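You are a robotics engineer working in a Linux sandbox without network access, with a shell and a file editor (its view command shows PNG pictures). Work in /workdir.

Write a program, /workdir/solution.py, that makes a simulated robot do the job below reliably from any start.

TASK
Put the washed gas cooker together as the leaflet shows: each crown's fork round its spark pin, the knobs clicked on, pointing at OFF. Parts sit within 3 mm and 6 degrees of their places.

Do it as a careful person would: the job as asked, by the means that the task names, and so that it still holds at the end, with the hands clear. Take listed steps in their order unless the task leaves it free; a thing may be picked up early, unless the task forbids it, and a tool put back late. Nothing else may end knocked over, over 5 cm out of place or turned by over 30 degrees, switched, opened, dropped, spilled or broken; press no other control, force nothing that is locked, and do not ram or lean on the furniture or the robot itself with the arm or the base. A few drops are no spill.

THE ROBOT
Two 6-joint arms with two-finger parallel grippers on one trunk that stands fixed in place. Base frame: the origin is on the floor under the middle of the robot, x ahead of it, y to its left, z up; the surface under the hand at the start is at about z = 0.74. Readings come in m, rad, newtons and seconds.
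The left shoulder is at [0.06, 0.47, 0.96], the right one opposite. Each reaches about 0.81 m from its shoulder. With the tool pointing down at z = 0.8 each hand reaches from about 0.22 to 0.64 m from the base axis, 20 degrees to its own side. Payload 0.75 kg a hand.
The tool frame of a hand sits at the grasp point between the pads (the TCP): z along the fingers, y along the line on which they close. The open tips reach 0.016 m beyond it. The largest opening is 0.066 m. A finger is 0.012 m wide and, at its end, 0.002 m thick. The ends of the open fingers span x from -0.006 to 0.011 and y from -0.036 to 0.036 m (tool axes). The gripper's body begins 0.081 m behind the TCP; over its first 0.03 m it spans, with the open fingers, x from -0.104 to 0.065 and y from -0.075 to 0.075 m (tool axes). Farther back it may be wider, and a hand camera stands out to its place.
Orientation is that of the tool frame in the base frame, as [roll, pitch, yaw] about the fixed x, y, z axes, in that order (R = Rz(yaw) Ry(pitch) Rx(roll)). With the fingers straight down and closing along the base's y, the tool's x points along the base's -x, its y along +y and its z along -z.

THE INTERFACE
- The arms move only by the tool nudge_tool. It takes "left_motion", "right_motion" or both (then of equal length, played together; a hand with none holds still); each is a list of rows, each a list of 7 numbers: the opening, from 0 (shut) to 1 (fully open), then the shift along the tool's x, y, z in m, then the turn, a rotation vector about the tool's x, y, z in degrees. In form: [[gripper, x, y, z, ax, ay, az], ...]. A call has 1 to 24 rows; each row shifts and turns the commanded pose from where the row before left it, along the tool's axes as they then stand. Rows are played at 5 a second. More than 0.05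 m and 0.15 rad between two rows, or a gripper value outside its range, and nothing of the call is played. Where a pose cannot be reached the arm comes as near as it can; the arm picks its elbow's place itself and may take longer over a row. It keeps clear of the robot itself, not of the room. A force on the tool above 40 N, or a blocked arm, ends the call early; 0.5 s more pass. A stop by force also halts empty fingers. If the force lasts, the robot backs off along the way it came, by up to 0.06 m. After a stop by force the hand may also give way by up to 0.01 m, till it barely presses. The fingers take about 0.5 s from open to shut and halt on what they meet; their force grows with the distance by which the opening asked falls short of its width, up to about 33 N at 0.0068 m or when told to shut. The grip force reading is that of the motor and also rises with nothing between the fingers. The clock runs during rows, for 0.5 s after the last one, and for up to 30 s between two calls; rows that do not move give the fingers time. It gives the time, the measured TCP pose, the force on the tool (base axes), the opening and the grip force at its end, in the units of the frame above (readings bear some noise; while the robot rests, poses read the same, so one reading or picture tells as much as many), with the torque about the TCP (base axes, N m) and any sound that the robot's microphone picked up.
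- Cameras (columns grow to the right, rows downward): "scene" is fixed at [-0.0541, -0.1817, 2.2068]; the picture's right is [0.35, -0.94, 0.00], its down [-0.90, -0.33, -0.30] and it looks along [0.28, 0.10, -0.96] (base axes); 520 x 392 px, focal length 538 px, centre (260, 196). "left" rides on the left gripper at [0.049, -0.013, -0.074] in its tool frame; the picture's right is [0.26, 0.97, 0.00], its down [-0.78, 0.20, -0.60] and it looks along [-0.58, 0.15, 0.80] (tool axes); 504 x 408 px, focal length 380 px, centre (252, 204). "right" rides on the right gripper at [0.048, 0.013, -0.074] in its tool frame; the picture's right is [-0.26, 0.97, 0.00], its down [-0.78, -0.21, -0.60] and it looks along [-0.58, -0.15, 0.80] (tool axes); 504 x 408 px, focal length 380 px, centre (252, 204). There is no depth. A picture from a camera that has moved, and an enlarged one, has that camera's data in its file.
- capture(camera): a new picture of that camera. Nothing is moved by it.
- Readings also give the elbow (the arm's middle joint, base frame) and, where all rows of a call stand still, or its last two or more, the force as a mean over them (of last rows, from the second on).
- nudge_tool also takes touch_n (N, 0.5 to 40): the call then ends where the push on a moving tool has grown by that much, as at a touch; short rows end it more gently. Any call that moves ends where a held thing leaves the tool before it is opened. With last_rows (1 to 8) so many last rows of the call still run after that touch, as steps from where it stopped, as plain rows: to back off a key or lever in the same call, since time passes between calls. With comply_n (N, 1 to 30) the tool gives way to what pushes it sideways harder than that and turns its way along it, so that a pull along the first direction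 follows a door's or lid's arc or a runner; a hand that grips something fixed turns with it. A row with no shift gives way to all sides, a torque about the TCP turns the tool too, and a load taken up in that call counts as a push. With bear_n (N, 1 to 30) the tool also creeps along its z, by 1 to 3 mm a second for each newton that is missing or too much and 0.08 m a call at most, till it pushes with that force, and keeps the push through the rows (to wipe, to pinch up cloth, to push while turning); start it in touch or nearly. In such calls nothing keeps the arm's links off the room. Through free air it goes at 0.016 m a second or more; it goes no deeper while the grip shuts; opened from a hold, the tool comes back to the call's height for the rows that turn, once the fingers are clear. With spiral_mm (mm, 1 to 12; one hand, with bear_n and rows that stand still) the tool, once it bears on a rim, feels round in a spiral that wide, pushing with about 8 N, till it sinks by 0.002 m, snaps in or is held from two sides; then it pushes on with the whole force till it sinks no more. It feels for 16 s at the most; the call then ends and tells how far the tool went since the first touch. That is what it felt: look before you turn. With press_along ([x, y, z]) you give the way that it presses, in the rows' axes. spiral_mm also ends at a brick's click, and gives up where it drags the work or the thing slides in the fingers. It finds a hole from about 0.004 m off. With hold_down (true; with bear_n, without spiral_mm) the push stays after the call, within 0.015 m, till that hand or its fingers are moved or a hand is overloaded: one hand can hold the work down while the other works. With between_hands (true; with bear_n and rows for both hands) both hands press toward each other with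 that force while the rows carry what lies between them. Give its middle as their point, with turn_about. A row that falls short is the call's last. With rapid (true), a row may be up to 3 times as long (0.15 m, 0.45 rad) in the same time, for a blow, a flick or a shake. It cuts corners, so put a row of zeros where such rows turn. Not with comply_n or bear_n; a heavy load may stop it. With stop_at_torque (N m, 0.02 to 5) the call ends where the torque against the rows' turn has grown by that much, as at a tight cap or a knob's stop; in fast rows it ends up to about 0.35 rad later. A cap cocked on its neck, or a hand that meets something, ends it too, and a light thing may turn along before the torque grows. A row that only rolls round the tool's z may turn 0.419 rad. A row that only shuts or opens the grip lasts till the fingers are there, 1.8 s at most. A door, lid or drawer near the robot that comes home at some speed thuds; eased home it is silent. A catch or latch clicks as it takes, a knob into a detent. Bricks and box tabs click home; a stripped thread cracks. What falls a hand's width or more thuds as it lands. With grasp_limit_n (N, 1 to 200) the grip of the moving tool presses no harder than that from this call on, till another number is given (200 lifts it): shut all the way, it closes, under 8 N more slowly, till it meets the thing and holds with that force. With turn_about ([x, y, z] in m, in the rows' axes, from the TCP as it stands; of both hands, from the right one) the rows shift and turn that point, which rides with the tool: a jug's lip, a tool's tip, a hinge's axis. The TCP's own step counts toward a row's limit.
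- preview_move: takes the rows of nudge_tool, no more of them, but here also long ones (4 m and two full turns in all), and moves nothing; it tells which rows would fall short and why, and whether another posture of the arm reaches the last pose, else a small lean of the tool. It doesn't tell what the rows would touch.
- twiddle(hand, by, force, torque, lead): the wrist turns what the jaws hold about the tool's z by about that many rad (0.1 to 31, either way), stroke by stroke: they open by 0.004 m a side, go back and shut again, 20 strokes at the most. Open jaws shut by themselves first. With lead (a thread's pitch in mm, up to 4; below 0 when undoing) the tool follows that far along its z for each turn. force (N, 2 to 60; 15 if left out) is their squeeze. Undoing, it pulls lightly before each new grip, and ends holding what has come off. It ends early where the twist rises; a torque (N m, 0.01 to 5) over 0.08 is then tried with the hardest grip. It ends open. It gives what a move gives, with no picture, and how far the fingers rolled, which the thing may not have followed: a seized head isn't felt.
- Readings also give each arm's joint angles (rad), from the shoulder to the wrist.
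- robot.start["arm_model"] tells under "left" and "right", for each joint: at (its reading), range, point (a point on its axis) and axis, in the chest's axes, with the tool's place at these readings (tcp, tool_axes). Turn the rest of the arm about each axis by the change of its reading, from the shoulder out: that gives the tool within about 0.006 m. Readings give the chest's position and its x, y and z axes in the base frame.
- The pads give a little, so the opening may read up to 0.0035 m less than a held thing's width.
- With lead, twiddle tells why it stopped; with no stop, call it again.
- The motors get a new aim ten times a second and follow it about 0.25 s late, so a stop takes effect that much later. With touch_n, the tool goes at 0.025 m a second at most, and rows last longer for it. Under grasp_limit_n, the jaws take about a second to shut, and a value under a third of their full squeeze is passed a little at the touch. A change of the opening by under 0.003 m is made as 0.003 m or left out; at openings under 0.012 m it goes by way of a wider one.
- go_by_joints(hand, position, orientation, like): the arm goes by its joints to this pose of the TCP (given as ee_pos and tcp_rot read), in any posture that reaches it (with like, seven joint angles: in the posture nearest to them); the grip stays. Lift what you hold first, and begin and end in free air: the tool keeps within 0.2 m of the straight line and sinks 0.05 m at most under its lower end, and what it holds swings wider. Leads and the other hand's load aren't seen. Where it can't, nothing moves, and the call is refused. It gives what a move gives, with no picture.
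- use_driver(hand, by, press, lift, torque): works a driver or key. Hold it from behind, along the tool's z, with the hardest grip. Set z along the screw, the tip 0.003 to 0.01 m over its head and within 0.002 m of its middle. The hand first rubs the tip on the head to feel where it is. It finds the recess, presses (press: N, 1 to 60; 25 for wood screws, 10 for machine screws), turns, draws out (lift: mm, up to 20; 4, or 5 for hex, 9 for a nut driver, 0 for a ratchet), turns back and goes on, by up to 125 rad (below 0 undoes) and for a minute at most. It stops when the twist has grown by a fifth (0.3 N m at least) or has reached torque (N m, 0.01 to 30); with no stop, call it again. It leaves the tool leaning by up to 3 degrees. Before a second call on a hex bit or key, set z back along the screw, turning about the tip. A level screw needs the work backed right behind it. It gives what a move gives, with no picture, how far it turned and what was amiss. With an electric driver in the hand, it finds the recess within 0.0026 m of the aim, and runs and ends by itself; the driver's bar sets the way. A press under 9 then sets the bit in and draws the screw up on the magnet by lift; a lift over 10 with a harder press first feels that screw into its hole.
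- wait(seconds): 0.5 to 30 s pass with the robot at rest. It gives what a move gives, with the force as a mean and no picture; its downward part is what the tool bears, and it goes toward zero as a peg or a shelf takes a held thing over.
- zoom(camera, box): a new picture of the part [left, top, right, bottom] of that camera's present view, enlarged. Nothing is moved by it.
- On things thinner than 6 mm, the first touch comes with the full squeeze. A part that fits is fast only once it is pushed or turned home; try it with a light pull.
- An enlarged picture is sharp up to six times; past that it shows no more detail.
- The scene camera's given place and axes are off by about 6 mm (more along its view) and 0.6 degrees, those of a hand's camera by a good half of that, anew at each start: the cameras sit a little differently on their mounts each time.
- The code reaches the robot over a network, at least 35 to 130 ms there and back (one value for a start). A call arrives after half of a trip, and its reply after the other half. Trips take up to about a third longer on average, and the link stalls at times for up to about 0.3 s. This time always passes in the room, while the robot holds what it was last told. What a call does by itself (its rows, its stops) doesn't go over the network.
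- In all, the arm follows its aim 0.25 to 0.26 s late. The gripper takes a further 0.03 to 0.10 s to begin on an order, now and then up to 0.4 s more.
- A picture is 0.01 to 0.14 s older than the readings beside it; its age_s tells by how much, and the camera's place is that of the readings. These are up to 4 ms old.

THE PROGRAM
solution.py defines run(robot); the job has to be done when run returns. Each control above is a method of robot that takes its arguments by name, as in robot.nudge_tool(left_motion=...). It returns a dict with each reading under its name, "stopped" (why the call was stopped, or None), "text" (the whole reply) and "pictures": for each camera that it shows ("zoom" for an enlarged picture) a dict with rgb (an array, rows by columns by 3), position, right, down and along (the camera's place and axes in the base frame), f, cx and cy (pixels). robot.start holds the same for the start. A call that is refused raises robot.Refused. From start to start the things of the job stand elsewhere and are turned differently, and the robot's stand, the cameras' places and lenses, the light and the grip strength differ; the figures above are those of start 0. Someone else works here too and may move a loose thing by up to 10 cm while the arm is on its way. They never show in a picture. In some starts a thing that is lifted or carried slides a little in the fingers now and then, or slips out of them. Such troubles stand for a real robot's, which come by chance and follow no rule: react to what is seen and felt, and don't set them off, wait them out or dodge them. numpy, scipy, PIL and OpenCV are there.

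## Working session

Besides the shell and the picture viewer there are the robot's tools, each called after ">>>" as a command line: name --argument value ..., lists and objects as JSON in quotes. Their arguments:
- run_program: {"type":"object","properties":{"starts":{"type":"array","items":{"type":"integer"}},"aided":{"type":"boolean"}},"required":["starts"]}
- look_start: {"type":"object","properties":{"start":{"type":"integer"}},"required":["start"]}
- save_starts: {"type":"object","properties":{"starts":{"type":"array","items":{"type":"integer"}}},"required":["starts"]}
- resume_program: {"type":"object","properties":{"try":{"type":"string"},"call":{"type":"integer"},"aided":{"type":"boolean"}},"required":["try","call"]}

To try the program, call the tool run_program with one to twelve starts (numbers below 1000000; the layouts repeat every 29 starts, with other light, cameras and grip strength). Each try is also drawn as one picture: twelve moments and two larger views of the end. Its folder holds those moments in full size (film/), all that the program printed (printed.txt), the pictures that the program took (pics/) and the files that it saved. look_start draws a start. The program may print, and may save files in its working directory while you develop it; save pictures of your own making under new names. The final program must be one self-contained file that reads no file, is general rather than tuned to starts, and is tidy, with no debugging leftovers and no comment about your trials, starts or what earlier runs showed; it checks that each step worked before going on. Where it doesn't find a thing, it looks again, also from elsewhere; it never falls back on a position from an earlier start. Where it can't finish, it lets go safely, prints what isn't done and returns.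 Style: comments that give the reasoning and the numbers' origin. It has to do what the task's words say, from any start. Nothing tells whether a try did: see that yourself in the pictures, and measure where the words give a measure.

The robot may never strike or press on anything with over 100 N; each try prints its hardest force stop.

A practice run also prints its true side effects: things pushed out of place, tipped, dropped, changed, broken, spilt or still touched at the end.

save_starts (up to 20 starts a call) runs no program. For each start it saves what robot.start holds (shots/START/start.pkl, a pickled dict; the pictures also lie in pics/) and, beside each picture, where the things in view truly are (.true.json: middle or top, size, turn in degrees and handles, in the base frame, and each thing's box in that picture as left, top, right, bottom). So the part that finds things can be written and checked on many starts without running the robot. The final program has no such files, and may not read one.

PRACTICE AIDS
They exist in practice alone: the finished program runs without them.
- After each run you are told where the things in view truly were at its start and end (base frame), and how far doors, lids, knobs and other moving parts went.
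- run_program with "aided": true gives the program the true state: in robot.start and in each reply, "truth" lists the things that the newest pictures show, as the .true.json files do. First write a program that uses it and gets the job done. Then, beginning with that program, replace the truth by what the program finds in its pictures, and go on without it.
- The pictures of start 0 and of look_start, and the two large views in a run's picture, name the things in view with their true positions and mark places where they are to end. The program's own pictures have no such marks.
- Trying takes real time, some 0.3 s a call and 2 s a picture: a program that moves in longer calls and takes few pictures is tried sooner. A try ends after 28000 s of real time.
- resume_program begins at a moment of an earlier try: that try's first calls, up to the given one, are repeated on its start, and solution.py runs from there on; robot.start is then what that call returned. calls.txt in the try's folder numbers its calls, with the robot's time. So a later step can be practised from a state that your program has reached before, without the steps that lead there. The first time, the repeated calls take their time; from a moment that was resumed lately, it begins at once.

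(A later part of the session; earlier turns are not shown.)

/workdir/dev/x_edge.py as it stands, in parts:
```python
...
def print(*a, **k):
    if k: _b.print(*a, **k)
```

```bash
cd /workdir/dev; cat src/70_job.py | grep -v "#DBG"
```

```text
# ---------------------------------------------------------------- the job

# Views of the cooker that tell an arm's errors apart: how far to the arm's own side of the
# cooker's middle, from how far, and the hand's turn and lean in degrees.
CALIBRATION_VIEWS = ((0.12, 0.2, 0, -10), (0.15, 0.14, 0, 0), (0.15, 0.14, -80, 0),
                     (0.15, 0.14, 80, 0), (0.0, 0.14, 0, 20), (0.08, 0.12, -30, 0))
# A hand's camera takes in some 25 by 15 cm from 22 cm away.
SEARCH_PLACES = [np.array(place) for place in itertools.product((0.25, 0.39, 0.53, 0.67), np.arange(-0.6, 0.61, 0.2))]
# Three parts take up to a dozen moves and looks; the rest is for trouble.
MOVES_PER_STEP, TROUBLES_PER_PART = 40, 8


class Job:
    def __init__(self, robot):
        self.hands = [Hand(robot, side) for side in ("left", "right")]
        # A fit to a picture that shows next to nothing may fail numerically; another look mends that too.
        self.mishaps = (Trouble, robot.Refused, ValueError, cv2.error)
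        self.scene, self.calibration = Scene(robot), Calibration(self.hands)
        self.parts = ([kind(size) for kind in (Crown, Cap) for size in SIZES]
                      + [kind() for kind in (Support, Knob) for _ in BURNERS])
        self.room = Room(self.calibration, self.parts)
        for hand in self.hands:
            hand.room = self.room

    def park(self, but=None):
        for hand in self.hands:
            if hand is not but:
                hand.park()

    def calibration_views(self, hand):
        self.park(but=hand)
        views = []
        for aside, distance, turn, lean in CALIBRATION_VIEWS:
            aim = apply(self.room.cooker, (-30 * MM, 0, 0))
            aim[1] = np.clip(aim[1] - hand.sign * aside, -0.3, 0.3)
            pose = hand.overlook(aim, distance, turn * DEG, lean * DEG)
            if pose is not None:
                hand.travel(pose)
                views.append(hand.picture())
        mounts = [find_mount(hand, view) for view in views]
        hand.mount = max(mounts, key=lambda fit: fit.hits).pose
        return [hand.prepared(view) for view in views]

    def calibrate(self, scout):
        """Find the cooker with `scout`, the fixed camera or a hand, and calibrate all three by it."""
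        for hand in self.hands:
            hand.settle()
        self.park()
        self.calibration.restart(scout.find_cooker())
        self.park()
        self.scene.map(self.room)
        views = [(hand, k, view) for hand in self.hands for k, view in enumerate(self.calibration_views(hand))]
        for hand, k, view in views:
            self.calibration.update(hand, view, cooker_outline(self.room.sizes), wide=k < 4)
        # Each burner has the socket whose rims fit best, and no two are alike.
        hits = np.array([[sum(view.fit(lambda eye: joined(socket_edges(y, size, eye)), self.room.cooker,
                                       [0.5 * MM] * 3 + [1e-4] * 3, reaches=(3, 2, 2)).hits for _, _, view in views)
                          for size in SIZES] for y in BURNERS])
        order = max(itertools.permutations(range(3)), key=lambda order: hits[range(3), order].sum())
        self.room.sizes = [SIZES[k] for k in order]
        # A second pass starts near the answer, and has the sockets to go by.
        self.calibration.forget()
        fits = [self.calibration.update(hand, view, cooker_outline(self.room.sizes)) for hand, _, view in views]
        if sum(fit.good for fit in fits) <= len(fits) / 2:
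            raise Trouble("the hands do not see the cooker where it seemed to be")
        self.calibration.anchor()
        self.park()
        self.scene.align(self.room)

    def survey(self):
        """With the fixed camera, see which parts have left their places, and look for those."""
        self.park()
        candidates = self.scene.map(self.room)

        def is_at(part, place, is_ring):
            # This camera's places are good to 1 cm, and the middles of two parts are at least 32 mm apart.
            return (part.pose is not None and isinstance(part, Support) == is_ring
                    and norm(part.pose[:2, 3] - place) < 25 * MM)

        for part in self.parts:
            if part.pose is not None and not self.room.on_cooker(part.pose[:3, 3]):
                if not any(is_at(part, *candidate) for candidate in candidates):
                    part.lose()
        for place, is_ring in candidates:
            missing = [part for part in self.parts if part.pose is None and isinstance(part, Support) == is_ring]
            if missing and not any(is_at(part, place, is_ring) for part in self.parts):
                guess = level(self.room.ground(place))
                view = self.scene.zoom(guess, 85 * MM)
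                self.identify(view, guess, missing, STANDING * (1, 1, 0.2, 0.2, 0.2, 1))

    def identify(self, view, guess, missing, spread):
        """If one of the missing parts shows near a guessed pose, enter it there."""
        free = view.free.copy()
        if not self.room.on_cooker(guess[:3, 3]):
            view.hide(apply(self.room.cooker, COOKER_BOX))
        kinds = {part.name: part for part in missing}.values()
        fits = {part: part.locate(view, guess, 12 * MM, spread) for part in kinds}
        part = max(fits, key=lambda part: fits[part].merit)
        if fits[part].tells:
            part.pose = fits[part].pose
        view.free, view.fields = free, {}

    def visit(self, place, distance, turn=0.0):
        """Bring the nearer hand's camera over a place. Returns that hand, or None if it cannot get there."""
        aim = self.room.ground(place)
        hand = min(self.hands, key=lambda hand: norm(aim - hand.shoulder))
        pose = hand.overlook(aim, distance, turn)
        if pose is None:
            return None
        self.park(but=hand)
        hand.grip, hand.opening = 1.0, FULL_OPENING
        hand.travel(pose)
        return hand

    def search(self, part):
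        """Look for a part with the hands' cameras, first where it was last seen."""
        last = part.last_seen[:2] if part.last_seen is not None else self.room.cooker[:2, 3]
        for place in [last] + sorted(SEARCH_PLACES, key=lambda place: norm(place - last)):
            hand = self.visit(place, 0.18)
            if hand is None:
                continue
            view = hand.look()
            self.room.hide_parts(view)
            # The bare sockets would pass for crowns.
            for y in BURNERS:
                view.hide(apply(self.room.cooker, ring((0, y, SOCKET_HEIGHT), SOCKET["large"], 12)[0]))
            # What slips from a slow, low hand comes to lie close by, but may tip over.
            reach = max(45 * MM, part.radius)
            fallen = place is last and part.locate_fallen(view, last, self.room.floors(last, reach), reach)
            if fallen:
                part.pose = fallen.pose
                return
            for guess in likely_poses(view, part, self.room):
                others = [each for each in self.parts if each.pose is None and each is not part]
                self.identify(view, guess, others + [part], ANYHOW)
                if part.pose is not None:
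                    return
        raise Trouble("it was not found")

    def assign(self, part):
        """Crowns and caps go by size. Supports and knobs go where they have least far to go."""
        def home(y):
            return level((STEM_X * isinstance(part, Knob), y, part.rise))

        def cost(each, y):
            # One that is at a seat already keeps it.
            far = norm((self.room.cooker @ home(y) - each.pose)[:2, 3]) if each.pose is not None else 1.0
            return far ** 2 - (far < each.radius + 10 * MM)

        if part.size:
            part.home = home(BURNERS[self.room.sizes.index(part.size)])
        else:
            parts = [each for each in self.parts if each.name == part.name]
            order = min(itertools.permutations(BURNERS), key=lambda order: sum(map(cost, parts, order)))
            part.home = home(order[parts.index(part)])
        if isinstance(part, Cap):
            # The crown's play in its socket is about as large as the error in measuring it.
            crown = next(each for each in self.parts if isinstance(each, Crown) and each.size == part.size)
            part.home[:2, 3] = (part.home + inv(self.room.cooker) @ crown.pose)[:2, 3] / 2

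    def advance(self, part):
        """Take a part one move nearer to its seat."""
        if part.pose is None:
            self.search(part)
        self.assign(part)
        move, final = plan(self.room, self.hands, part)
        hand, thing, grip = move.arm, move.part, move.grip
        self.park(but=hand)
        hand.opening = grip.opening or FULL_OPENING
        hand.grip = hand.opening / FULL_OPENING
        aimed, measured = aim_of(move), thing.measured

        def strays(move, far, turn):
            change = to_twist(inv(aimed) @ aim_of(move))
            return norm(change[:3]) > far or norm(change[3:]) > turn

        hand.go_to_view(aimed)
        hand.find(thing, 20 * MM)
        # A plan made on a rough sighting is made anew; if it turns out much otherwise, so is the view.
        if not measured or strays(move, 10 * MM, 8 * DEG):
            move, final = plan(self.room, self.hands, part)
            if move.arm is not hand or move.grip is not grip or strays(move, 12 * MM, 16 * DEG):
                return
        if grip in part.shoves:
            hand.shove(part, move)
            hand.find(part, 20 * MM)
            return
        hand.take(thing, move)
        if thing is not part:
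            hand.rake(part, move)
        elif not final:
            hand.set_down(move.target)
            hand.find(part, 12 * MM)
        else:
            hand.seat(move)
            if not part.seated:
                self.confirm(part)

    def confirm(self, part):
        """Look at a part on its seat again. Only what looks amiss from two sides is taken up anew."""
        for turn in (0.0, -50 * DEG):
            hand = self.visit(self.room.seat(part)[:2, 3], 0.14, turn)
            if hand:
                hand.check(part)
            if part.seated:
                break

    def recover(self, part):
        """Free the hands, and look afresh for the part that gave trouble."""
        for hand in self.hands:
            hand.empty()
        self.park()
        part.lose()
        # A second trouble may come from the fixed camera's mistake.
        if part.troubles % 2:
            self.survey()

    def step(self, parts):
        """Seat some parts, then confirm each, as a later move may have knocked it. Returns whether they all sit."""
        def urgency(part):
            # Loose parts come first; one that keeps giving trouble lets the others pass, which may clear its way.
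            return (1, part.pose[1, 3]) if part.seated else (0, part.troubles // 3)

        sure, troubled = [], None
        for _ in range(MOVES_PER_STEP):
            waiting = [part for part in parts if part not in sure and part.troubles < TROUBLES_PER_PART]
            if not waiting:
                break
            part = troubled or min(waiting, key=urgency)
            try:
                if troubled:
                    self.recover(part)
                    troubled = None
                elif part.seated:
                    self.confirm(part)
                    sure += [part] if part.seated else []
                else:
                    sure = []
                    self.advance(part)
            except self.mishaps as trouble:
                print(f"{part.name}: {trouble}")
                troubled = part
                part.troubles += 1
                part.shunned += [hand.pose for hand in self.hands if not hand.parked]
        return len(sure) == len(parts)

    def finish(self):
        """Leave the hands empty and clear, and tell what is not done."""
        for _ in range(3):
            with contextlib.suppress(*self.mishaps):
                for hand in self.hands:
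                    hand.empty()
                self.park()
                break
        for part in self.parts:
            if not part.seated:
                print(f"Not done: a {part.name} is not on its seat.")

    def work(self):
        for scout in (self.scene, *self.hands, self.scene):
            try:
                self.calibrate(scout)
                self.survey()
                break
            except self.mishaps as trouble:
                print(trouble)
        else:
            return
        # The leaflet's four steps, and a last look at all that the caps do not cover.
        for first, last in ((0, 3), (3, 6), (6, 9), (9, 12), (3, 12)):
            if not self.step(self.parts[first:last]):
                return


def run(robot):
    job = Job(robot)
    try:
        job.work()
    except Exception as error:
        # Whatever it was, nothing may be left hanging in the fingers.
        print(f"Stopped early: {error!r}")
    job.finish()
```

>>> run_program --starts '[100,101,102,103,104,105,106,107,108,109,110,111]'

```text
start 100: the program ran to its end; ended at 1361 s after 882 calls; force stops 0; side effects: none; picture: runs/050_start100/film.png
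truly, at the start (base frame, m): table-top gas cooker middle [0.447, 0.064, 0.781], turned -91.0 degrees; large flame crown middle [0.656, -0.063, 0.75], turned 11.0 degrees; large flame cap middle [0.747, -0.281, 0.746], turned 126.0 degrees; round pot support middle [0.439, 0.464, 0.763], turned 92.0 degrees; small flame crown middle [0.621, 0.352, 0.75], turned -57.0 degrees; small flame cap middle [0.611, 0.043, 0.746], turned -101.0 degrees; round pot support middle [0.624, 0.497, 0.763], turned 153.0 degrees; medium flame crown middle [0.688, 0.126, 0.75], turned -29.0 degrees; medium flame cap middle [0.629, -0.276, 0.746], turned 55.0 degrees; round pot support middle [0.401, -0.299, 0.763], turned -7.0 degrees; gas knob middle [0.512, -0.265, 0.753], turned 162.0 degrees; gas knob middle [0.516, -0.341, 0.753], turned -102.0 degrees; gas knob middle [0.627, -0.19, 0.753], turned 47.0 degrees
truly, at the end (base frame, m): table-top gas cooker middle [0.447, 0.064, 0.781], turned -91.0 degrees; large flame crown middle [0.465, 0.228, 0.815], turned -92.0 degrees; large flame cap middle [0.46, 0.229, 0.826], turned -170.0 degrees; round pot support middle [0.459, 0.065, 0.821], turned -1.0 degrees; small flame crown middle [0.463, 0.064, 0.815], turned -90.0 degrees; small flame cap middle [0.458, 0.065, 0.826], turned -128.0 degrees; round pot support middle [0.46, 0.229, 0.821], turned 89.0 degrees; medium flame crown middle [0.463, -0.102, 0.815], turned -91.0 degrees; medium flame cap middle [0.457, -0.102, 0.826], turned 22.0 degrees; round pot support middle [0.458, -0.101, 0.821], turned 0.0 degrees; gas knob middle [0.355, 0.065, 0.813], turned -90.0 degrees; gas knob middle [0.353, -0.1, 0.813], turned -92.0 degrees; gas knob middle [0.356, 0.23,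 0.813], turned -89.0 degrees
medium cap: the fingers did not close on it

start 101: the program ran to its end; ended at 1209 s after 765 calls; force stops 0; side effects: none; picture: runs/050_start101/film.png
truly, at the start (base frame, m): table-top gas cooker middle [0.316, 0.03, 0.781], turned -90.0 degrees; large flame crown middle [0.604, -0.063, 0.75], turned -111.0 degrees; large flame cap middle [0.593, -0.255, 0.746], turned 77.0 degrees; round pot support middle [0.359, 0.373, 0.763], turned 107.0 degrees; small flame crown middle [0.522, 0.221, 0.75], turned -80.0 degrees; small flame cap middle [0.513, -0.108, 0.746], turned 8.0 degrees; round pot support middle [0.536, 0.36, 0.763], turned -28.0 degrees; medium flame crown middle [0.5, 0.147, 0.75], turned -72.0 degrees; medium flame cap middle [0.531, 0.034, 0.746], turned -64.0 degrees; round pot support middle [0.278, -0.353, 0.763], turned -89.0 degrees; gas knob middle [0.323, -0.256, 0.753], turned -94.0 degrees; gas knob middle [0.412, -0.348, 0.753], turned -89.0 degrees; gas knob middle [0.526, -0.21, 0.753], turned 178.0 degrees
truly, at the end (base frame, m): table-top gas cooker middle [0.316, 0.03, 0.781], turned -90.0 degrees; large flame crown middle [0.332, 0.195, 0.815], turned -91.0 degrees; large flame cap middle [0.326, 0.195, 0.826], turned 112.0 degrees; round pot support middle [0.326, 0.196, 0.821], turned 1.0 degrees; small flame crown middle [0.333, 0.031, 0.815], turned -91.0 degrees; small flame cap middle [0.327, 0.031, 0.826], turned 28.0 degrees; round pot support middle [0.328, 0.029, 0.821], turned -90.0 degrees; medium flame crown middle [0.334, -0.134, 0.815], turned -88.0 degrees; medium flame cap middle [0.329, -0.134, 0.826], turned -89.0 degrees; round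 pot support middle [0.33, -0.134, 0.821], turned -90.0 degrees; gas knob middle [0.224, 0.03, 0.813], turned -89.0 degrees; gas knob middle [0.225, -0.135, 0.813], turned -89.0 degrees; gas knob middle [0.223, 0.195, 0.813], turned -89.0 degrees
medium crown: it is not where it was

start 102: the program ran to its end; ended at 2614 s after 1668 calls; force stops 0; side effects: none; picture: runs/050_start102/film.png
truly, at the start (base frame, m): table-top gas cooker middle [0.371, -0.048, 0.781], turned -91.0 degrees; large flame crown middle [0.568, -0.189, 0.75], turned 101.0 degrees; large flame cap middle [0.584, -0.277, 0.746], turned -175.0 degrees; round pot support middle [0.372, 0.368, 0.763], turned 131.0 degrees; small flame crown middle [0.642, 0.178, 0.75], turned 145.0 degrees; small flame cap middle [0.562, -0.073, 0.746], turned 94.0 degrees; round pot support middle [0.579, 0.344, 0.763], turned 122.0 degrees; medium flame crown middle [0.648, 0.047, 0.75], turned 125.0 degrees; medium flame cap middle [0.55, 0.096, 0.746], turned 64.0 degrees; round pot support middle [0.322, -0.479, 0.763], turned 34.0 degrees; gas knob middle [0.323, -0.356, 0.753], turned -57.0 degrees; gas knob middle [0.451, -0.37, 0.753], turned -117.0 degrees; gas knob middle [0.597, -0.356, 0.753], turned 69.0 degrees
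truly, at the end (base frame, m): table-top gas cooker middle [0.354, -0.049, 0.781], turned -92.0 degrees; large flame crown middle [0.378, 0.116, 0.815], turned -94.0 degrees; large flame cap middle [0.318, 0.045, 0.804], turned 68.0 degrees; round pot support middle [0.372, 0.368, 0.763], turned 131.0 degrees; small flame crown middle [0.371, -0.05, 0.815], turned -91.0 degrees; small flame cap middle [0.519, -0.036, 0.746], turned 1.0 degrees; round pot support middle [0.579, 0.344, 0.763], turned 122.0 degrees; medium flame crown middle [0.367, -0.214, 0.815], turned -92.0 degrees; medium flame cap middle [0.376, -0.204, 0.832], turned 96.0 degrees; round pot support middle [0.322, -0.479, 0.763], turned 34.0 degrees; gas knob middle [0.323, -0.356, 0.753], turned -57.0 degrees; gas knob middle [0.451, -0.37, 0.753], turned -117.0 degrees; gas knob middle [0.597, -0.356, 0.753], turned 69.0 degrees
small cap: the right arm stopped: stopped in row 16 (right hand): the held thing left the tool; the commanded pose is now the measured one
small cap: the hand came down on something
small cap: the hand came down on something
medium cap: it does not go into its seat
medium cap: it does not go into its seat
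medium cap: it does not go into its seat
large cap: the left arm stopped: stopped in row 14 (left hand): the held thing left the tool; the commanded pose is now the measured one
large cap: it does not go into its seat
large cap: it does not go into its seat
small cap: the hand came down on something
small cap: the hand came down on something
small cap: the hand came down on something
medium cap: it does not go into its seat
medium cap: it does not go into its seat
medium cap: the right arm stopped: stopped in row 4 (right hand): the held thing left the tool; the commanded pose is now the measured one
large cap: it does not go into its seat
large cap: it does not go into its seat
Not done: a small cap is not on its seat.
Not done: a medium cap is not on its seat.
Not done: a large cap is not on its seat.
Not done: a pot support is not on its seat.
Not done: a pot support is not on its seat.
Not done: a pot support is not on its seat.
Not done: a knob is not on its seat.
Not done: a knob is not on its seat.
Not done: a knob is not on its seat.

start 103: the program ran to its end; ended at 1284 s after 860 calls; force stops 0; side effects: none; picture: runs/050_start103/film.png
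truly, at the start (base frame, m): table-top gas cooker middle [0.383, 0.06, 0.781], turned -90.0 degrees; large flame crown middle [0.555, -0.124, 0.75], turned 166.0 degrees; large flame cap middle [0.629, 0.065, 0.746], turned 90.0 degrees; round pot support middle [0.352, 0.446, 0.763], turned -5.0 degrees; small flame crown middle [0.558, 0.276, 0.75], turned -145.0 degrees; small flame cap middle [0.555, 0.021, 0.746], turned 109.0 degrees; round pot support middle [0.534, 0.418, 0.763], turned -59.0 degrees; medium flame crown middle [0.636, 0.149, 0.75], turned -174.0 degrees; medium flame cap middle [0.548, 0.111, 0.746], turned -103.0 degrees; round pot support middle [0.31, -0.32, 0.763], turned -101.0 degrees; gas knob middle [0.475, -0.257, 0.753], turned 125.0 degrees; gas knob middle [0.445, -0.442, 0.753], turned -137.0 degrees; gas knob middle [0.641, -0.177, 0.753], turned -9.0 degrees
truly, at the end (base frame, m): table-top gas cooker middle [0.383, 0.06, 0.781], turned -90.0 degrees; large flame crown middle [0.4, 0.225, 0.815], turned -88.0 degrees; large flame cap middle [0.395, 0.224, 0.826], turned -46.0 degrees; round pot support middle [0.396, 0.225, 0.821], turned 0.0 degrees; small flame crown middle [0.4, 0.06, 0.815], turned -91.0 degrees; small flame cap middle [0.394, 0.06, 0.826], turned -1.0 degrees; round pot support middle [0.395, 0.061, 0.821], turned -90.0 degrees; medium flame crown middle [0.401, -0.106, 0.815], turned -88.0 degrees; medium flame cap middle [0.395, -0.106, 0.826], turned -175.0 degrees; round pot support middle [0.394, -0.105, 0.821], turned -89.0 degrees; gas knob middle [0.291, 0.225, 0.813], turned -90.0 degrees; gas knob middle [0.291, -0.105, 0.813], turned -89.0 degrees; gas knob middle [0.291, 0.06, 0.813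], turned -90.0 degrees

start 104: the program ran to its end; ended at 1246 s after 827 calls; force stops 0; side effects: none; picture: runs/050_start104/film.png
truly, at the start (base frame, m): table-top gas cooker middle [0.325, 0.065, 0.781], turned -87.0 degrees; large flame crown middle [0.546, -0.124, 0.75], turned 149.0 degrees; large flame cap middle [0.489, -0.379, 0.746], turned -60.0 degrees; round pot support middle [0.333, 0.42, 0.763], turned -91.0 degrees; small flame crown middle [0.573, 0.295, 0.75], turned -83.0 degrees; small flame cap middle [0.528, 0.204, 0.746], turned -82.0 degrees; round pot support middle [0.52, 0.447, 0.763], turned 63.0 degrees; medium flame crown middle [0.614, 0.176, 0.75], turned 145.0 degrees; medium flame cap middle [0.505, 0.064, 0.746], turned -71.0 degrees; round pot support middle [0.295, -0.423, 0.763], turned -11.0 degrees; gas knob middle [0.328, -0.253, 0.753], turned -76.0 degrees; gas knob middle [0.483, -0.261, 0.753], turned 150.0 degrees; gas knob middle [0.635, -0.198, 0.753], turned -65.0 degrees
truly, at the end (base frame, m): table-top gas cooker middle [0.325, 0.065, 0.781], turned -87.0 degrees; large flame crown middle [0.334, 0.231, 0.815], turned -89.0 degrees; large flame cap middle [0.33, 0.23, 0.826], turned 7.0 degrees; round pot support middle [0.337, 0.065, 0.821], turned -87.0 degrees; small flame crown middle [0.342, 0.066, 0.815], turned -89.0 degrees; small flame cap middle [0.337, 0.065, 0.826], turned -105.0 degrees; round pot support middle [0.328, 0.23, 0.821], turned 2.0 degrees; medium flame crown middle [0.349, -0.099, 0.815], turned -86.0 degrees; medium flame cap middle [0.344, -0.099, 0.826], turned -58.0 degrees; round pot support middle [0.344, -0.098, 0.821], turned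 94.0 degrees; gas knob middle [0.233, 0.061, 0.813], turned -89.0 degrees; gas knob middle [0.24, -0.104, 0.813], turned -87.0 degrees; gas knob middle [0.226, 0.226, 0.813], turned -90.0 degrees
pot support: it is not where it was

start 105: the program ran to its end; ended at 1092 s after 731 calls; force stops 0; side effects: none; picture: runs/050_start105/film.png
truly, at the start (base frame, m): table-top gas cooker middle [0.333, 0.01, 0.781], turned -90.0 degrees; large flame crown middle [0.521, -0.151, 0.75], turned -66.0 degrees; large flame cap middle [0.624, -0.266, 0.746], turned 157.0 degrees; round pot support middle [0.285, 0.372, 0.763], turned -119.0 degrees; small flame crown middle [0.453, 0.3, 0.75], turned 97.0 degrees; small flame cap middle [0.61, -0.151, 0.746], turned 130.0 degrees; round pot support middle [0.631, 0.351, 0.763], turned 2.0 degrees; medium flame crown middle [0.605, 0.119, 0.75], turned -72.0 degrees; medium flame cap middle [0.525, -0.024, 0.746], turned -180.0 degrees; round pot support middle [0.279, -0.388, 0.763], turned -60.0 degrees; gas knob middle [0.401, -0.287, 0.753], turned -72.0 degrees; gas knob middle [0.516, -0.3, 0.753], turned -96.0 degrees; gas knob middle [0.487, -0.355, 0.753], turned 17.0 degrees
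truly, at the end (base frame, m): table-top gas cooker middle [0.333, 0.01, 0.781], turned -90.0 degrees; large flame crown middle [0.35, 0.176, 0.815], turned -89.0 degrees; large flame cap middle [0.344, 0.175, 0.826], turned -134.0 degrees; round pot support middle [0.346, 0.174, 0.821], turned 180.0 degrees; small flame crown middle [0.351, 0.01, 0.815], turned -92.0 degrees; small flame cap middle [0.346, 0.01, 0.826], turned 160.0 degrees; round pot support middle [0.344, 0.009, 0.821], turned 0.0 degrees; medium flame crown middle [0.35, -0.155, 0.815], turned -88.0 degrees; medium flame cap middle [0.345, -0.155, 0.826], turned -170.0 degrees; round pot support middle [0.346, -0.154, 0.821], turned -90.0 degrees; gas knob middle [0.241, 0.175, 0.813], turned -90.0 degrees; gas knob middle [0.241, 0.01, 0.813], turned -88.0 degrees; gas knob middle [0.241, -0.155, 0.813], turned -89.0 degrees

start 106: the program ran to its end; ended at 1080 s after 703 calls; force stops 0; side effects: none; picture: runs/050_start106/film.png
truly, at the start (base frame, m): table-top gas cooker middle [0.364, -0.069, 0.781], turned -89.0 degrees; large flame crown middle [0.59, -0.173, 0.75], turned -90.0 degrees; large flame cap middle [0.644, -0.315, 0.746], turned 81.0 degrees; round pot support middle [0.309, 0.317, 0.763], turned -152.0 degrees; small flame crown middle [0.65, 0.045, 0.75], turned -27.0 degrees; small flame cap middle [0.562, -0.257, 0.746], turned -56.0 degrees; round pot support middle [0.623, 0.305, 0.763], turned -123.0 degrees; medium flame crown middle [0.542, 0.123, 0.75], turned 32.0 degrees; medium flame cap middle [0.604, -0.061, 0.746], turned 26.0 degrees; round pot support middle [0.354, -0.476, 0.763], turned -159.0 degrees; gas knob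 middle [0.474, -0.361, 0.753], turned 86.0 degrees; gas knob middle [0.61, -0.512, 0.753], turned 75.0 degrees; gas knob middle [0.529, -0.386, 0.753], turned 164.0 degrees
truly, at the end (base frame, m): table-top gas cooker middle [0.364, -0.069, 0.781], turned -89.0 degrees; large flame crown middle [0.379, 0.096, 0.815], turned -91.0 degrees; large flame cap middle [0.374, 0.097, 0.826], turned 132.0 degrees; round pot support middle [0.372, 0.097, 0.821], turned -89.0 degrees; small flame crown middle [0.382, -0.069, 0.815], turned -87.0 degrees; small flame cap middle [0.377, -0.07, 0.826], turned -25.0 degrees; round pot support middle [0.377, -0.069, 0.821], turned -178.0 degrees; medium flame crown middle [0.386, -0.234, 0.815], turned -90.0 degrees; medium flame cap middle [0.381, -0.233, 0.826], turned -92.0 degrees; round pot support middle [0.38, -0.233, 0.821], turned -88.0 degrees; gas knob middle [0.269, 0.094, 0.813], turned -90.0 degrees; gas knob middle [0.276, -0.236, 0.813], turned -88.0 degrees; gas knob middle [0.272, -0.071, 0.813], turned -89.0 degrees

start 107: the program ran to its end; ended at 1239 s after 829 calls; force stops 0; side effects: none; picture: runs/050_start107/film.png
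truly, at the start (base frame, m): table-top gas cooker middle [0.361, -0.029, 0.781], turned -90.0 degrees; large flame crown middle [0.627, -0.211, 0.75], turned -113.0 degrees; large flame cap middle [0.528, -0.404, 0.746], turned 170.0 degrees; round pot support middle [0.28, 0.326, 0.763], turned 110.0 degrees; small flame crown middle [0.692, 0.184, 0.75], turned 32.0 degrees; small flame cap middle [0.642, -0.055, 0.746], turned -25.0 degrees; round pot support middle [0.455, 0.367, 0.763], turned 175.0 degrees; medium flame crown middle [0.569, 0.071, 0.75], turned -65.0 degrees; medium flame cap middle [0.548, -0.05, 0.746], turned -62.0 degrees; round pot support middle [0.303, -0.407, 0.763], turned 89.0 degrees; gas knob middle [0.522, -0.241, 0.753], turned 34.0 degrees; gas knob middle [0.453, -0.356, 0.753], turned -65.0 degrees; gas knob middle [0.576, -0.311, 0.753], turned -42.0 degrees; leaflet middle [0.809, -0.127, 0.873], turned -93.0 degrees
truly, at the end (base frame, m): table-top gas cooker middle [0.361, -0.029, 0.781], turned -90.0 degrees; large flame crown middle [0.378, 0.137, 0.815], turned -90.0 degrees; large flame cap middle [0.372, 0.138, 0.826], turned -120.0 degrees; round pot support middle [0.374, -0.029, 0.821], turned 90.0 degrees; small flame crown middle [0.378, -0.029, 0.815], turned -88.0 degrees; small flame cap middle [0.373, -0.03, 0.826], turned -156.0 degrees; round pot support middle [0.374, 0.137, 0.821], turned -179.0 degrees; medium flame crown middle [0.38, -0.194, 0.815], turned -90.0 degrees; medium flame cap middle [0.374, -0.195, 0.826], turned -61.0 degrees; round pot support middle [0.375, -0.193, 0.821], turned 91.0 degrees; gas knob middle [0.269, 0.136, 0.813], turned -91.0 degrees; gas knob middle [0.27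, -0.194, 0.813], turned -89.0 degrees; gas knob middle [0.269, -0.029, 0.813], turned -89.0 degrees

start 108: the program ran to its end; ended at 1231 s after 821 calls; force stops 0; side effects: none; picture: runs/050_start108/film.png
truly, at the start (base frame, m): table-top gas cooker middle [0.378, -0.044, 0.781], turned -89.0 degrees; large flame crown middle [0.65, -0.147, 0.75], turned 21.0 degrees; large flame cap middle [0.56, -0.399, 0.746], turned -116.0 degrees; round pot support middle [0.301, 0.325, 0.763], turned 139.0 degrees; small flame crown middle [0.57, 0.192, 0.75], turned -160.0 degrees; small flame cap middle [0.569, -0.008, 0.746], turned -125.0 degrees; round pot support middle [0.481, 0.378, 0.763], turned 97.0 degrees; medium flame crown middle [0.57, 0.114, 0.75], turned -92.0 degrees; medium flame cap middle [0.563, -0.161, 0.746], turned 108.0 degrees; round pot support middle [0.343, -0.499, 0.763], turned 31.0 degrees; gas knob middle [0.439, -0.336, 0.753], turned 31.0 degrees; gas knob middle [0.553, -0.321, 0.753], turned -42.0 degrees; gas knob middle [0.63, -0.234, 0.753], turned -155.0 degrees
truly, at the end (base frame, m): table-top gas cooker middle [0.378, -0.044, 0.781], turned -89.0 degrees; large flame crown middle [0.392, 0.121, 0.815], turned -90.0 degrees; large flame cap middle [0.386, 0.121, 0.826], turned -70.0 degrees; round pot support middle [0.39, -0.044, 0.821], turned -179.0 degrees; small flame crown middle [0.395, -0.044, 0.815], turned -87.0 degrees; small flame cap middle [0.39, -0.045, 0.826], turned -70.0 degrees; round pot support middle [0.386, 0.122, 0.821], turned 91.0 degrees; medium flame crown middle [0.397, -0.209, 0.815], turned -91.0 degrees; medium flame cap middle [0.391, -0.209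, 0.826], turned 115.0 degrees; round pot support middle [0.391, -0.209, 0.821], turned 91.0 degrees; gas knob middle [0.288, -0.21, 0.813], turned -88.0 degrees; gas knob middle [0.286, -0.045, 0.813], turned -88.0 degrees; gas knob middle [0.283, 0.12, 0.813], turned -90.0 degrees
small cap: the left arm stopped: stopped in row 12 (left hand): the held thing left the tool; the commanded pose is now the measured one
small cap: the hand came down on something

start 109: the program ran to its end; ended at 1300 s after 836 calls; force stops 0; side effects: none; picture: runs/050_start109/film.png
truly, at the start (base frame, m): table-top gas cooker middle [0.366, -0.036, 0.781], turned -94.0 degrees; large flame crown middle [0.621, -0.155, 0.75], turned -60.0 degrees; large flame cap middle [0.59, -0.259, 0.746], turned -121.0 degrees; round pot support middle [0.403, 0.357, 0.763], turned 117.0 degrees; small flame crown middle [0.566, 0.147, 0.75], turned 67.0 degrees; small flame cap middle [0.554, -0.039, 0.746], turned -159.0 degrees; round pot support middle [0.64, 0.287, 0.763], turned -177.0 degrees; medium flame crown middle [0.56, 0.049, 0.75], turned -64.0 degrees; medium flame cap middle [0.648, -0.061, 0.746], turned 106.0 degrees; round pot support middle [0.298, -0.397, 0.763], turned 71.0 degrees; gas knob middle [0.425, -0.369, 0.753], turned -56.0 degrees; gas knob middle [0.578, -0.44, 0.753], turned -125.0 degrees; gas knob middle [0.539, -0.353, 0.753], turned -104.0 degrees
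truly, at the end (base frame, m): table-top gas cooker middle [0.366, -0.036, 0.781], turned -94.0 degrees; large flame crown middle [0.393, 0.128, 0.815], turned -93.0 degrees; large flame cap middle [0.387, 0.129, 0.826], turned -67.0 degrees; round pot support middle [0.388, 0.129, 0.821], turned 86.0 degrees; small flame crown middle [0.384, -0.037, 0.815], turned -90.0 degrees; small flame cap middle [0.379, -0.037, 0.826], turned -150.0 degrees; round pot support middle [0.378, -0.035, 0.821], turned 177.0 degrees; medium flame crown middle [0.373, -0.201, 0.815], turned -95.0 degrees; medium flame cap middle [0.369, -0.2, 0.826], turned 6.0 degrees; round pot support middle [0.368, -0.201, 0.821], turned 87.0 degrees; gas knob middle [0.274, -0.03, 0.813], turned -93.0 degrees; gas knob middle [0.263, -0.195, 0.813], turned -93.0 degrees; gas knob middle [0.284, 0.135, 0.813], turned -94.0 degrees
large crown: the hand came down on something

start 110: the program ran to its end; ended at 1206 s after 802 calls; force stops 0; side effects: none; picture: runs/050_start110/film.png
truly, at the start (base frame, m): table-top gas cooker middle [0.356, 0.1, 0.781], turned -91.0 degrees; large flame crown middle [0.605, -0.052, 0.75], turned 129.0 degrees; large flame cap middle [0.641, -0.173, 0.746], turned 108.0 degrees; round pot support middle [0.324, 0.443, 0.763], turned -1.0 degrees; small flame crown middle [0.592, 0.29, 0.75], turned -93.0 degrees; small flame cap middle [0.546, -0.18, 0.746], turned -52.0 degrees; round pot support middle [0.652, 0.405, 0.763], turned -100.0 degrees; medium flame crown middle [0.627, 0.083, 0.75], turned 166.0 degrees; medium flame cap middle [0.547, 0.125, 0.746], turned -165.0 degrees; round pot support middle [0.329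, -0.346, 0.763], turned 83.0 degrees; gas knob middle [0.458, -0.252, 0.753], turned -145.0 degrees; gas knob middle [0.518, -0.342, 0.753], turned 53.0 degrees; gas knob middle [0.611, -0.316, 0.753], turned 38.0 degrees
truly, at the end (base frame, m): table-top gas cooker middle [0.356, 0.1, 0.781], turned -91.0 degrees; large flame crown middle [0.377, 0.264, 0.815], turned -91.0 degrees; large flame cap middle [0.372, 0.263, 0.826], turned -175.0 degrees; round pot support middle [0.372, 0.265, 0.821], turned 89.0 degrees; small flame crown middle [0.373, 0.1, 0.815], turned -91.0 degrees; small flame cap middle [0.368, 0.101, 0.826], turned -43.0 degrees; round pot support middle [0.368, 0.101, 0.821], turned 179.0 degrees; medium flame cap middle [0.364, -0.065, 0.826], turned 168.0 degrees; round pot support middle [0.364, -0.066, 0.821], turned 89.0 degrees; gas knob middle [0.267, 0.266, 0.813], turned -91.0 degrees; gas knob middle [0.261, -0.063, 0.813], turned -90.0 degrees; gas knob middle [0.264, 0.102, 0.813], turned -92.0 degrees

start 111: the program ran to its end; ended at 1214 s after 800 calls; force stops 0; side effects: none; picture: runs/050_start111/film.png
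truly, at the start (base frame, m): table-top gas cooker middle [0.366, -0.047, 0.781], turned -91.0 degrees; large flame crown middle [0.564, -0.167, 0.75], turned -62.0 degrees; large flame cap middle [0.647, -0.259, 0.746], turned 80.0 degrees; round pot support middle [0.306, 0.38, 0.763], turned -93.0 degrees; small flame crown middle [0.561, 0.049, 0.75], turned -177.0 degrees; small flame cap middle [0.556, -0.075, 0.746], turned -90.0 degrees; round pot support middle [0.56, 0.404, 0.763], turned -152.0 degrees; medium flame crown middle [0.636, 0.033, 0.75], turned -94.0 degrees; medium flame cap middle [0.589, 0.239, 0.746], turned 135.0 degrees; round pot support middle [0.368, -0.401, 0.763], turned -163.0 degrees; gas knob middle [0.54, -0.38, 0.753], turned 5.0 degrees; gas knob middle [0.529, -0.443, 0.753], turned 118.0 degrees; gas knob middle [0.604, -0.334, 0.753], turned 143.0 degrees
truly, at the end (base frame, m): table-top gas cooker middle [0.366, -0.047, 0.781], turned -91.0 degrees; large flame crown middle [0.387, 0.118, 0.815], turned -92.0 degrees; large flame cap middle [0.382, 0.117, 0.826], turned 139.0 degrees; round pot support middle [0.379, -0.046, 0.821], turned 179.0 degrees; small flame crown middle [0.384, -0.047, 0.815], turned -94.0 degrees; small flame cap middle [0.379, -0.047, 0.826], turned -74.0 degrees; round pot support middle [0.381, 0.117, 0.821], turned 179.0 degrees; medium flame crown middle [0.381, -0.212, 0.815], turned -92.0 degrees; medium flame cap middle [0.376, -0.213, 0.826], turned 64.0 degrees; round pot support middle [0.376, -0.213, 0.821], turned 180.0 degrees; gas knob middle [0.274, -0.045, 0.813], turned -90.0 degrees; gas knob middle [0.272, -0.21, 0.813], turned -90.0 degrees; gas knob middle [0.277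, 0.12, 0.813], turned -93.0 degrees
```

View /workdir/runs/050_start102/film.png

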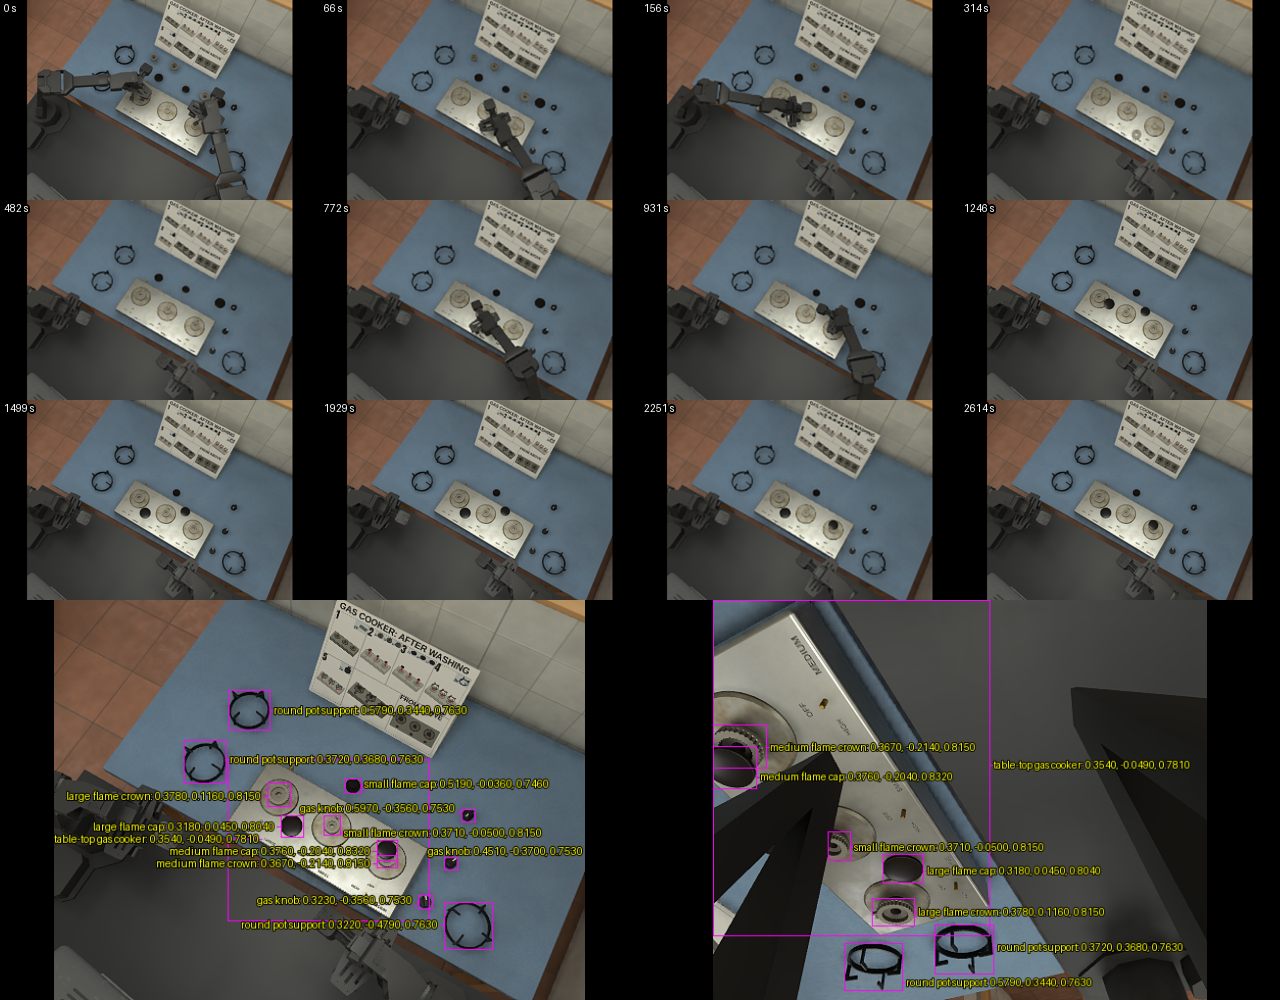

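```bash
cd /workdir/runs/050_start102; cat printed.txt | cut -c1-200 | head -8; wc -l calls.txt; head -5 calls.txt | cut -c1-250; grep -n -i "stop\|left the" calls.txt | head -20 | cut -c1-200; ls pics | wc -l; ls pics | head -8
```

```text
small cap: the right arm stopped: stopped in row 16 (right hand): the held thing left the tool; the commanded pose is now the measured one
small cap: the hand came down on something
small cap: the hand came down on something
medium cap: it does not go into its seat
medium cap: it does not go into its seat
medium cap: it does not go into its seat
large cap: the left arm stopped: stopped in row 14 (left hand): the held thing left the tool; the commanded pose is now the measured one
large cap: it does not go into its seat
1668 calls.txt
1 0.8 s go_by_joints
2 1.6 s go_by_joints
3 5.8 s nudge_tool
4 10.1 s nudge_tool
5 10.2 s capture
470
000_left.json
000_left.png
000_right.json
000_right.png
000_scene.json
000_scene.png
006_scene.json
006_scene.png
```

```bash
cd /workdir/runs/050_start102; python - <<'EOF'
import glob,cv2,numpy as np,re
fs=sorted(glob.glob('pics/*_scene.png'),key=lambda f:int(re.findall(r'\d+',f)[0]))
T={int(l.split()[0]):l.split()[1] for l in open('calls.txt')}
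ref=cv2.imread(fs[1],0).astype(np.float32)
tp=ref[255:300,215:300]
for f in fs[1:]:
    n=int(re.findall(r'\d+',f)[0]); im=cv2.imread(f,0).astype(np.float32)
    r=cv2.matchTemplate(im[240:315,200:315],tp,cv2.TM_CCOEFF_NORMED); _,m,_,l=cv2.minMaxLoc(r)
    print(n,T.get(n),l[0]-15,l[1]-15,round(m,2),end=' | ')
print()
print([f[5:-4] for f in sorted(glob.glob('pics/*.png'),key=lambda f:int(re.findall(r'\d+',f)[0])) if 280<int(re.findall(r'\d+',f)[0])<520])
EOF
```

```text
6 11.5 0 0 1.0 | 8 12.7 0 0 1.0 | 50 111.8 0 0 1.0 | 365 649.5 0 0 1.0 | 428 761.2 -3 6 0.94 | 557 951.8 -3 6 0.94 | 730 1223.8 -3 6 0.94 | 797 1316.5 -3 6 0.94 | 963 1568.4 -3 6 0.94 | 1052 1668.2 -3 6 0.94 | 1276 2016.6 -3 6 0.94 | 
['284_left', '295_left', '297_left', '305_left', '318_left', '323_right', '325_right', '329_left', '335_right', '356_right', '365_scene', '366_zoom', '370_right', '402_right', '409_left', '428_scene', '429_zoom', '433_left', '445_left', '470_left', '474_right', '487_right', '490_right', '495_right', '503_right', '507_right', '512_right', '519_right']
```

```bash
cd /workdir/runs/050_start102; python - <<'EOF'
import cv2,numpy as np
ims=[]
for n in ['356_right','366_zoom','370_right','402_right','409_left','429_zoom']:
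    a=cv2.imread(f'pics/{n}.png'); a=cv2.resize(a,(504,408)); a=(255*(a/255.)**.7).astype(np.uint8); cv2.putText(a,n,(5,20),0,.7,(0,0,255),2); ims.append(a)
cv2.imwrite('/workdir/dev/a.png',np.vstack([np.hstack(ims[:3]),np.hstack(ims[3:])]))
EOF
sed -n '355,430p' calls.txt | awk '{printf "%s:%s:%s ",$1,$2,substr($4,1,3)}'
```

```text
355:598.0:nud 356:603.4:nud 357:605.4:nud 358:606.2:go_ 359:611.6:nud 360:612.5:nud 361:612.5:cap 362:642.3:nud 363:643.1:nud 364:644.0:go_ 365:649.5:nud 366:651.1:nud 367:651.2:cap 368:668.4:nud 369:670.8:nud 370:671.8:nud 371:672.6:nud 372:673.4:nud 373:674.2:nud 374:675.0:nud 375:675.8:nud 376:676.6:nud 377:677.4:nud 378:678.2:nud 379:679.1:go_ 380:680.7:nud 381:682.3:nud 382:684.9:nud 383:690.3:nud 384:691.7:nud 385:691.8:cap 386:692.0:zoo 387:698.2:go_ 388:703.6:nud 389:705.0:nud 390:705.1:cap 391:712.9:nud 392:713.7:nud 393:714.5:nud 394:715.3:nud 395:716.1:nud 396:717.0:nud 397:717.8:nud 398:718.6:nud 399:719.4:nud 400:720.8:nud 401:722.2:nud 402:722.3:cap 403:727.9:nud 404:733.3:nud 405:734.8:nud 406:735.8:nud 407:736.6:nud 408:737.4:nud 409:738.2:nud 410:739.0:nud 411:739.9:nud 412:740.7:nud 413:741.5:nud 414:742.4:nud 415:743.2:nud 416:744.0:nud 417:744.8:nud 418:745.7:nud 419:746.5:nud 420:747.3:nud 421:748.1:nud 422:749.0:go_ 423:750.4:nud 424:751.8:nud 425:753.8:nud 426:753.9:cap 427:760.4:nud 428:761.2:go_ 429:765.6:nud 430:765.7:cap 
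```

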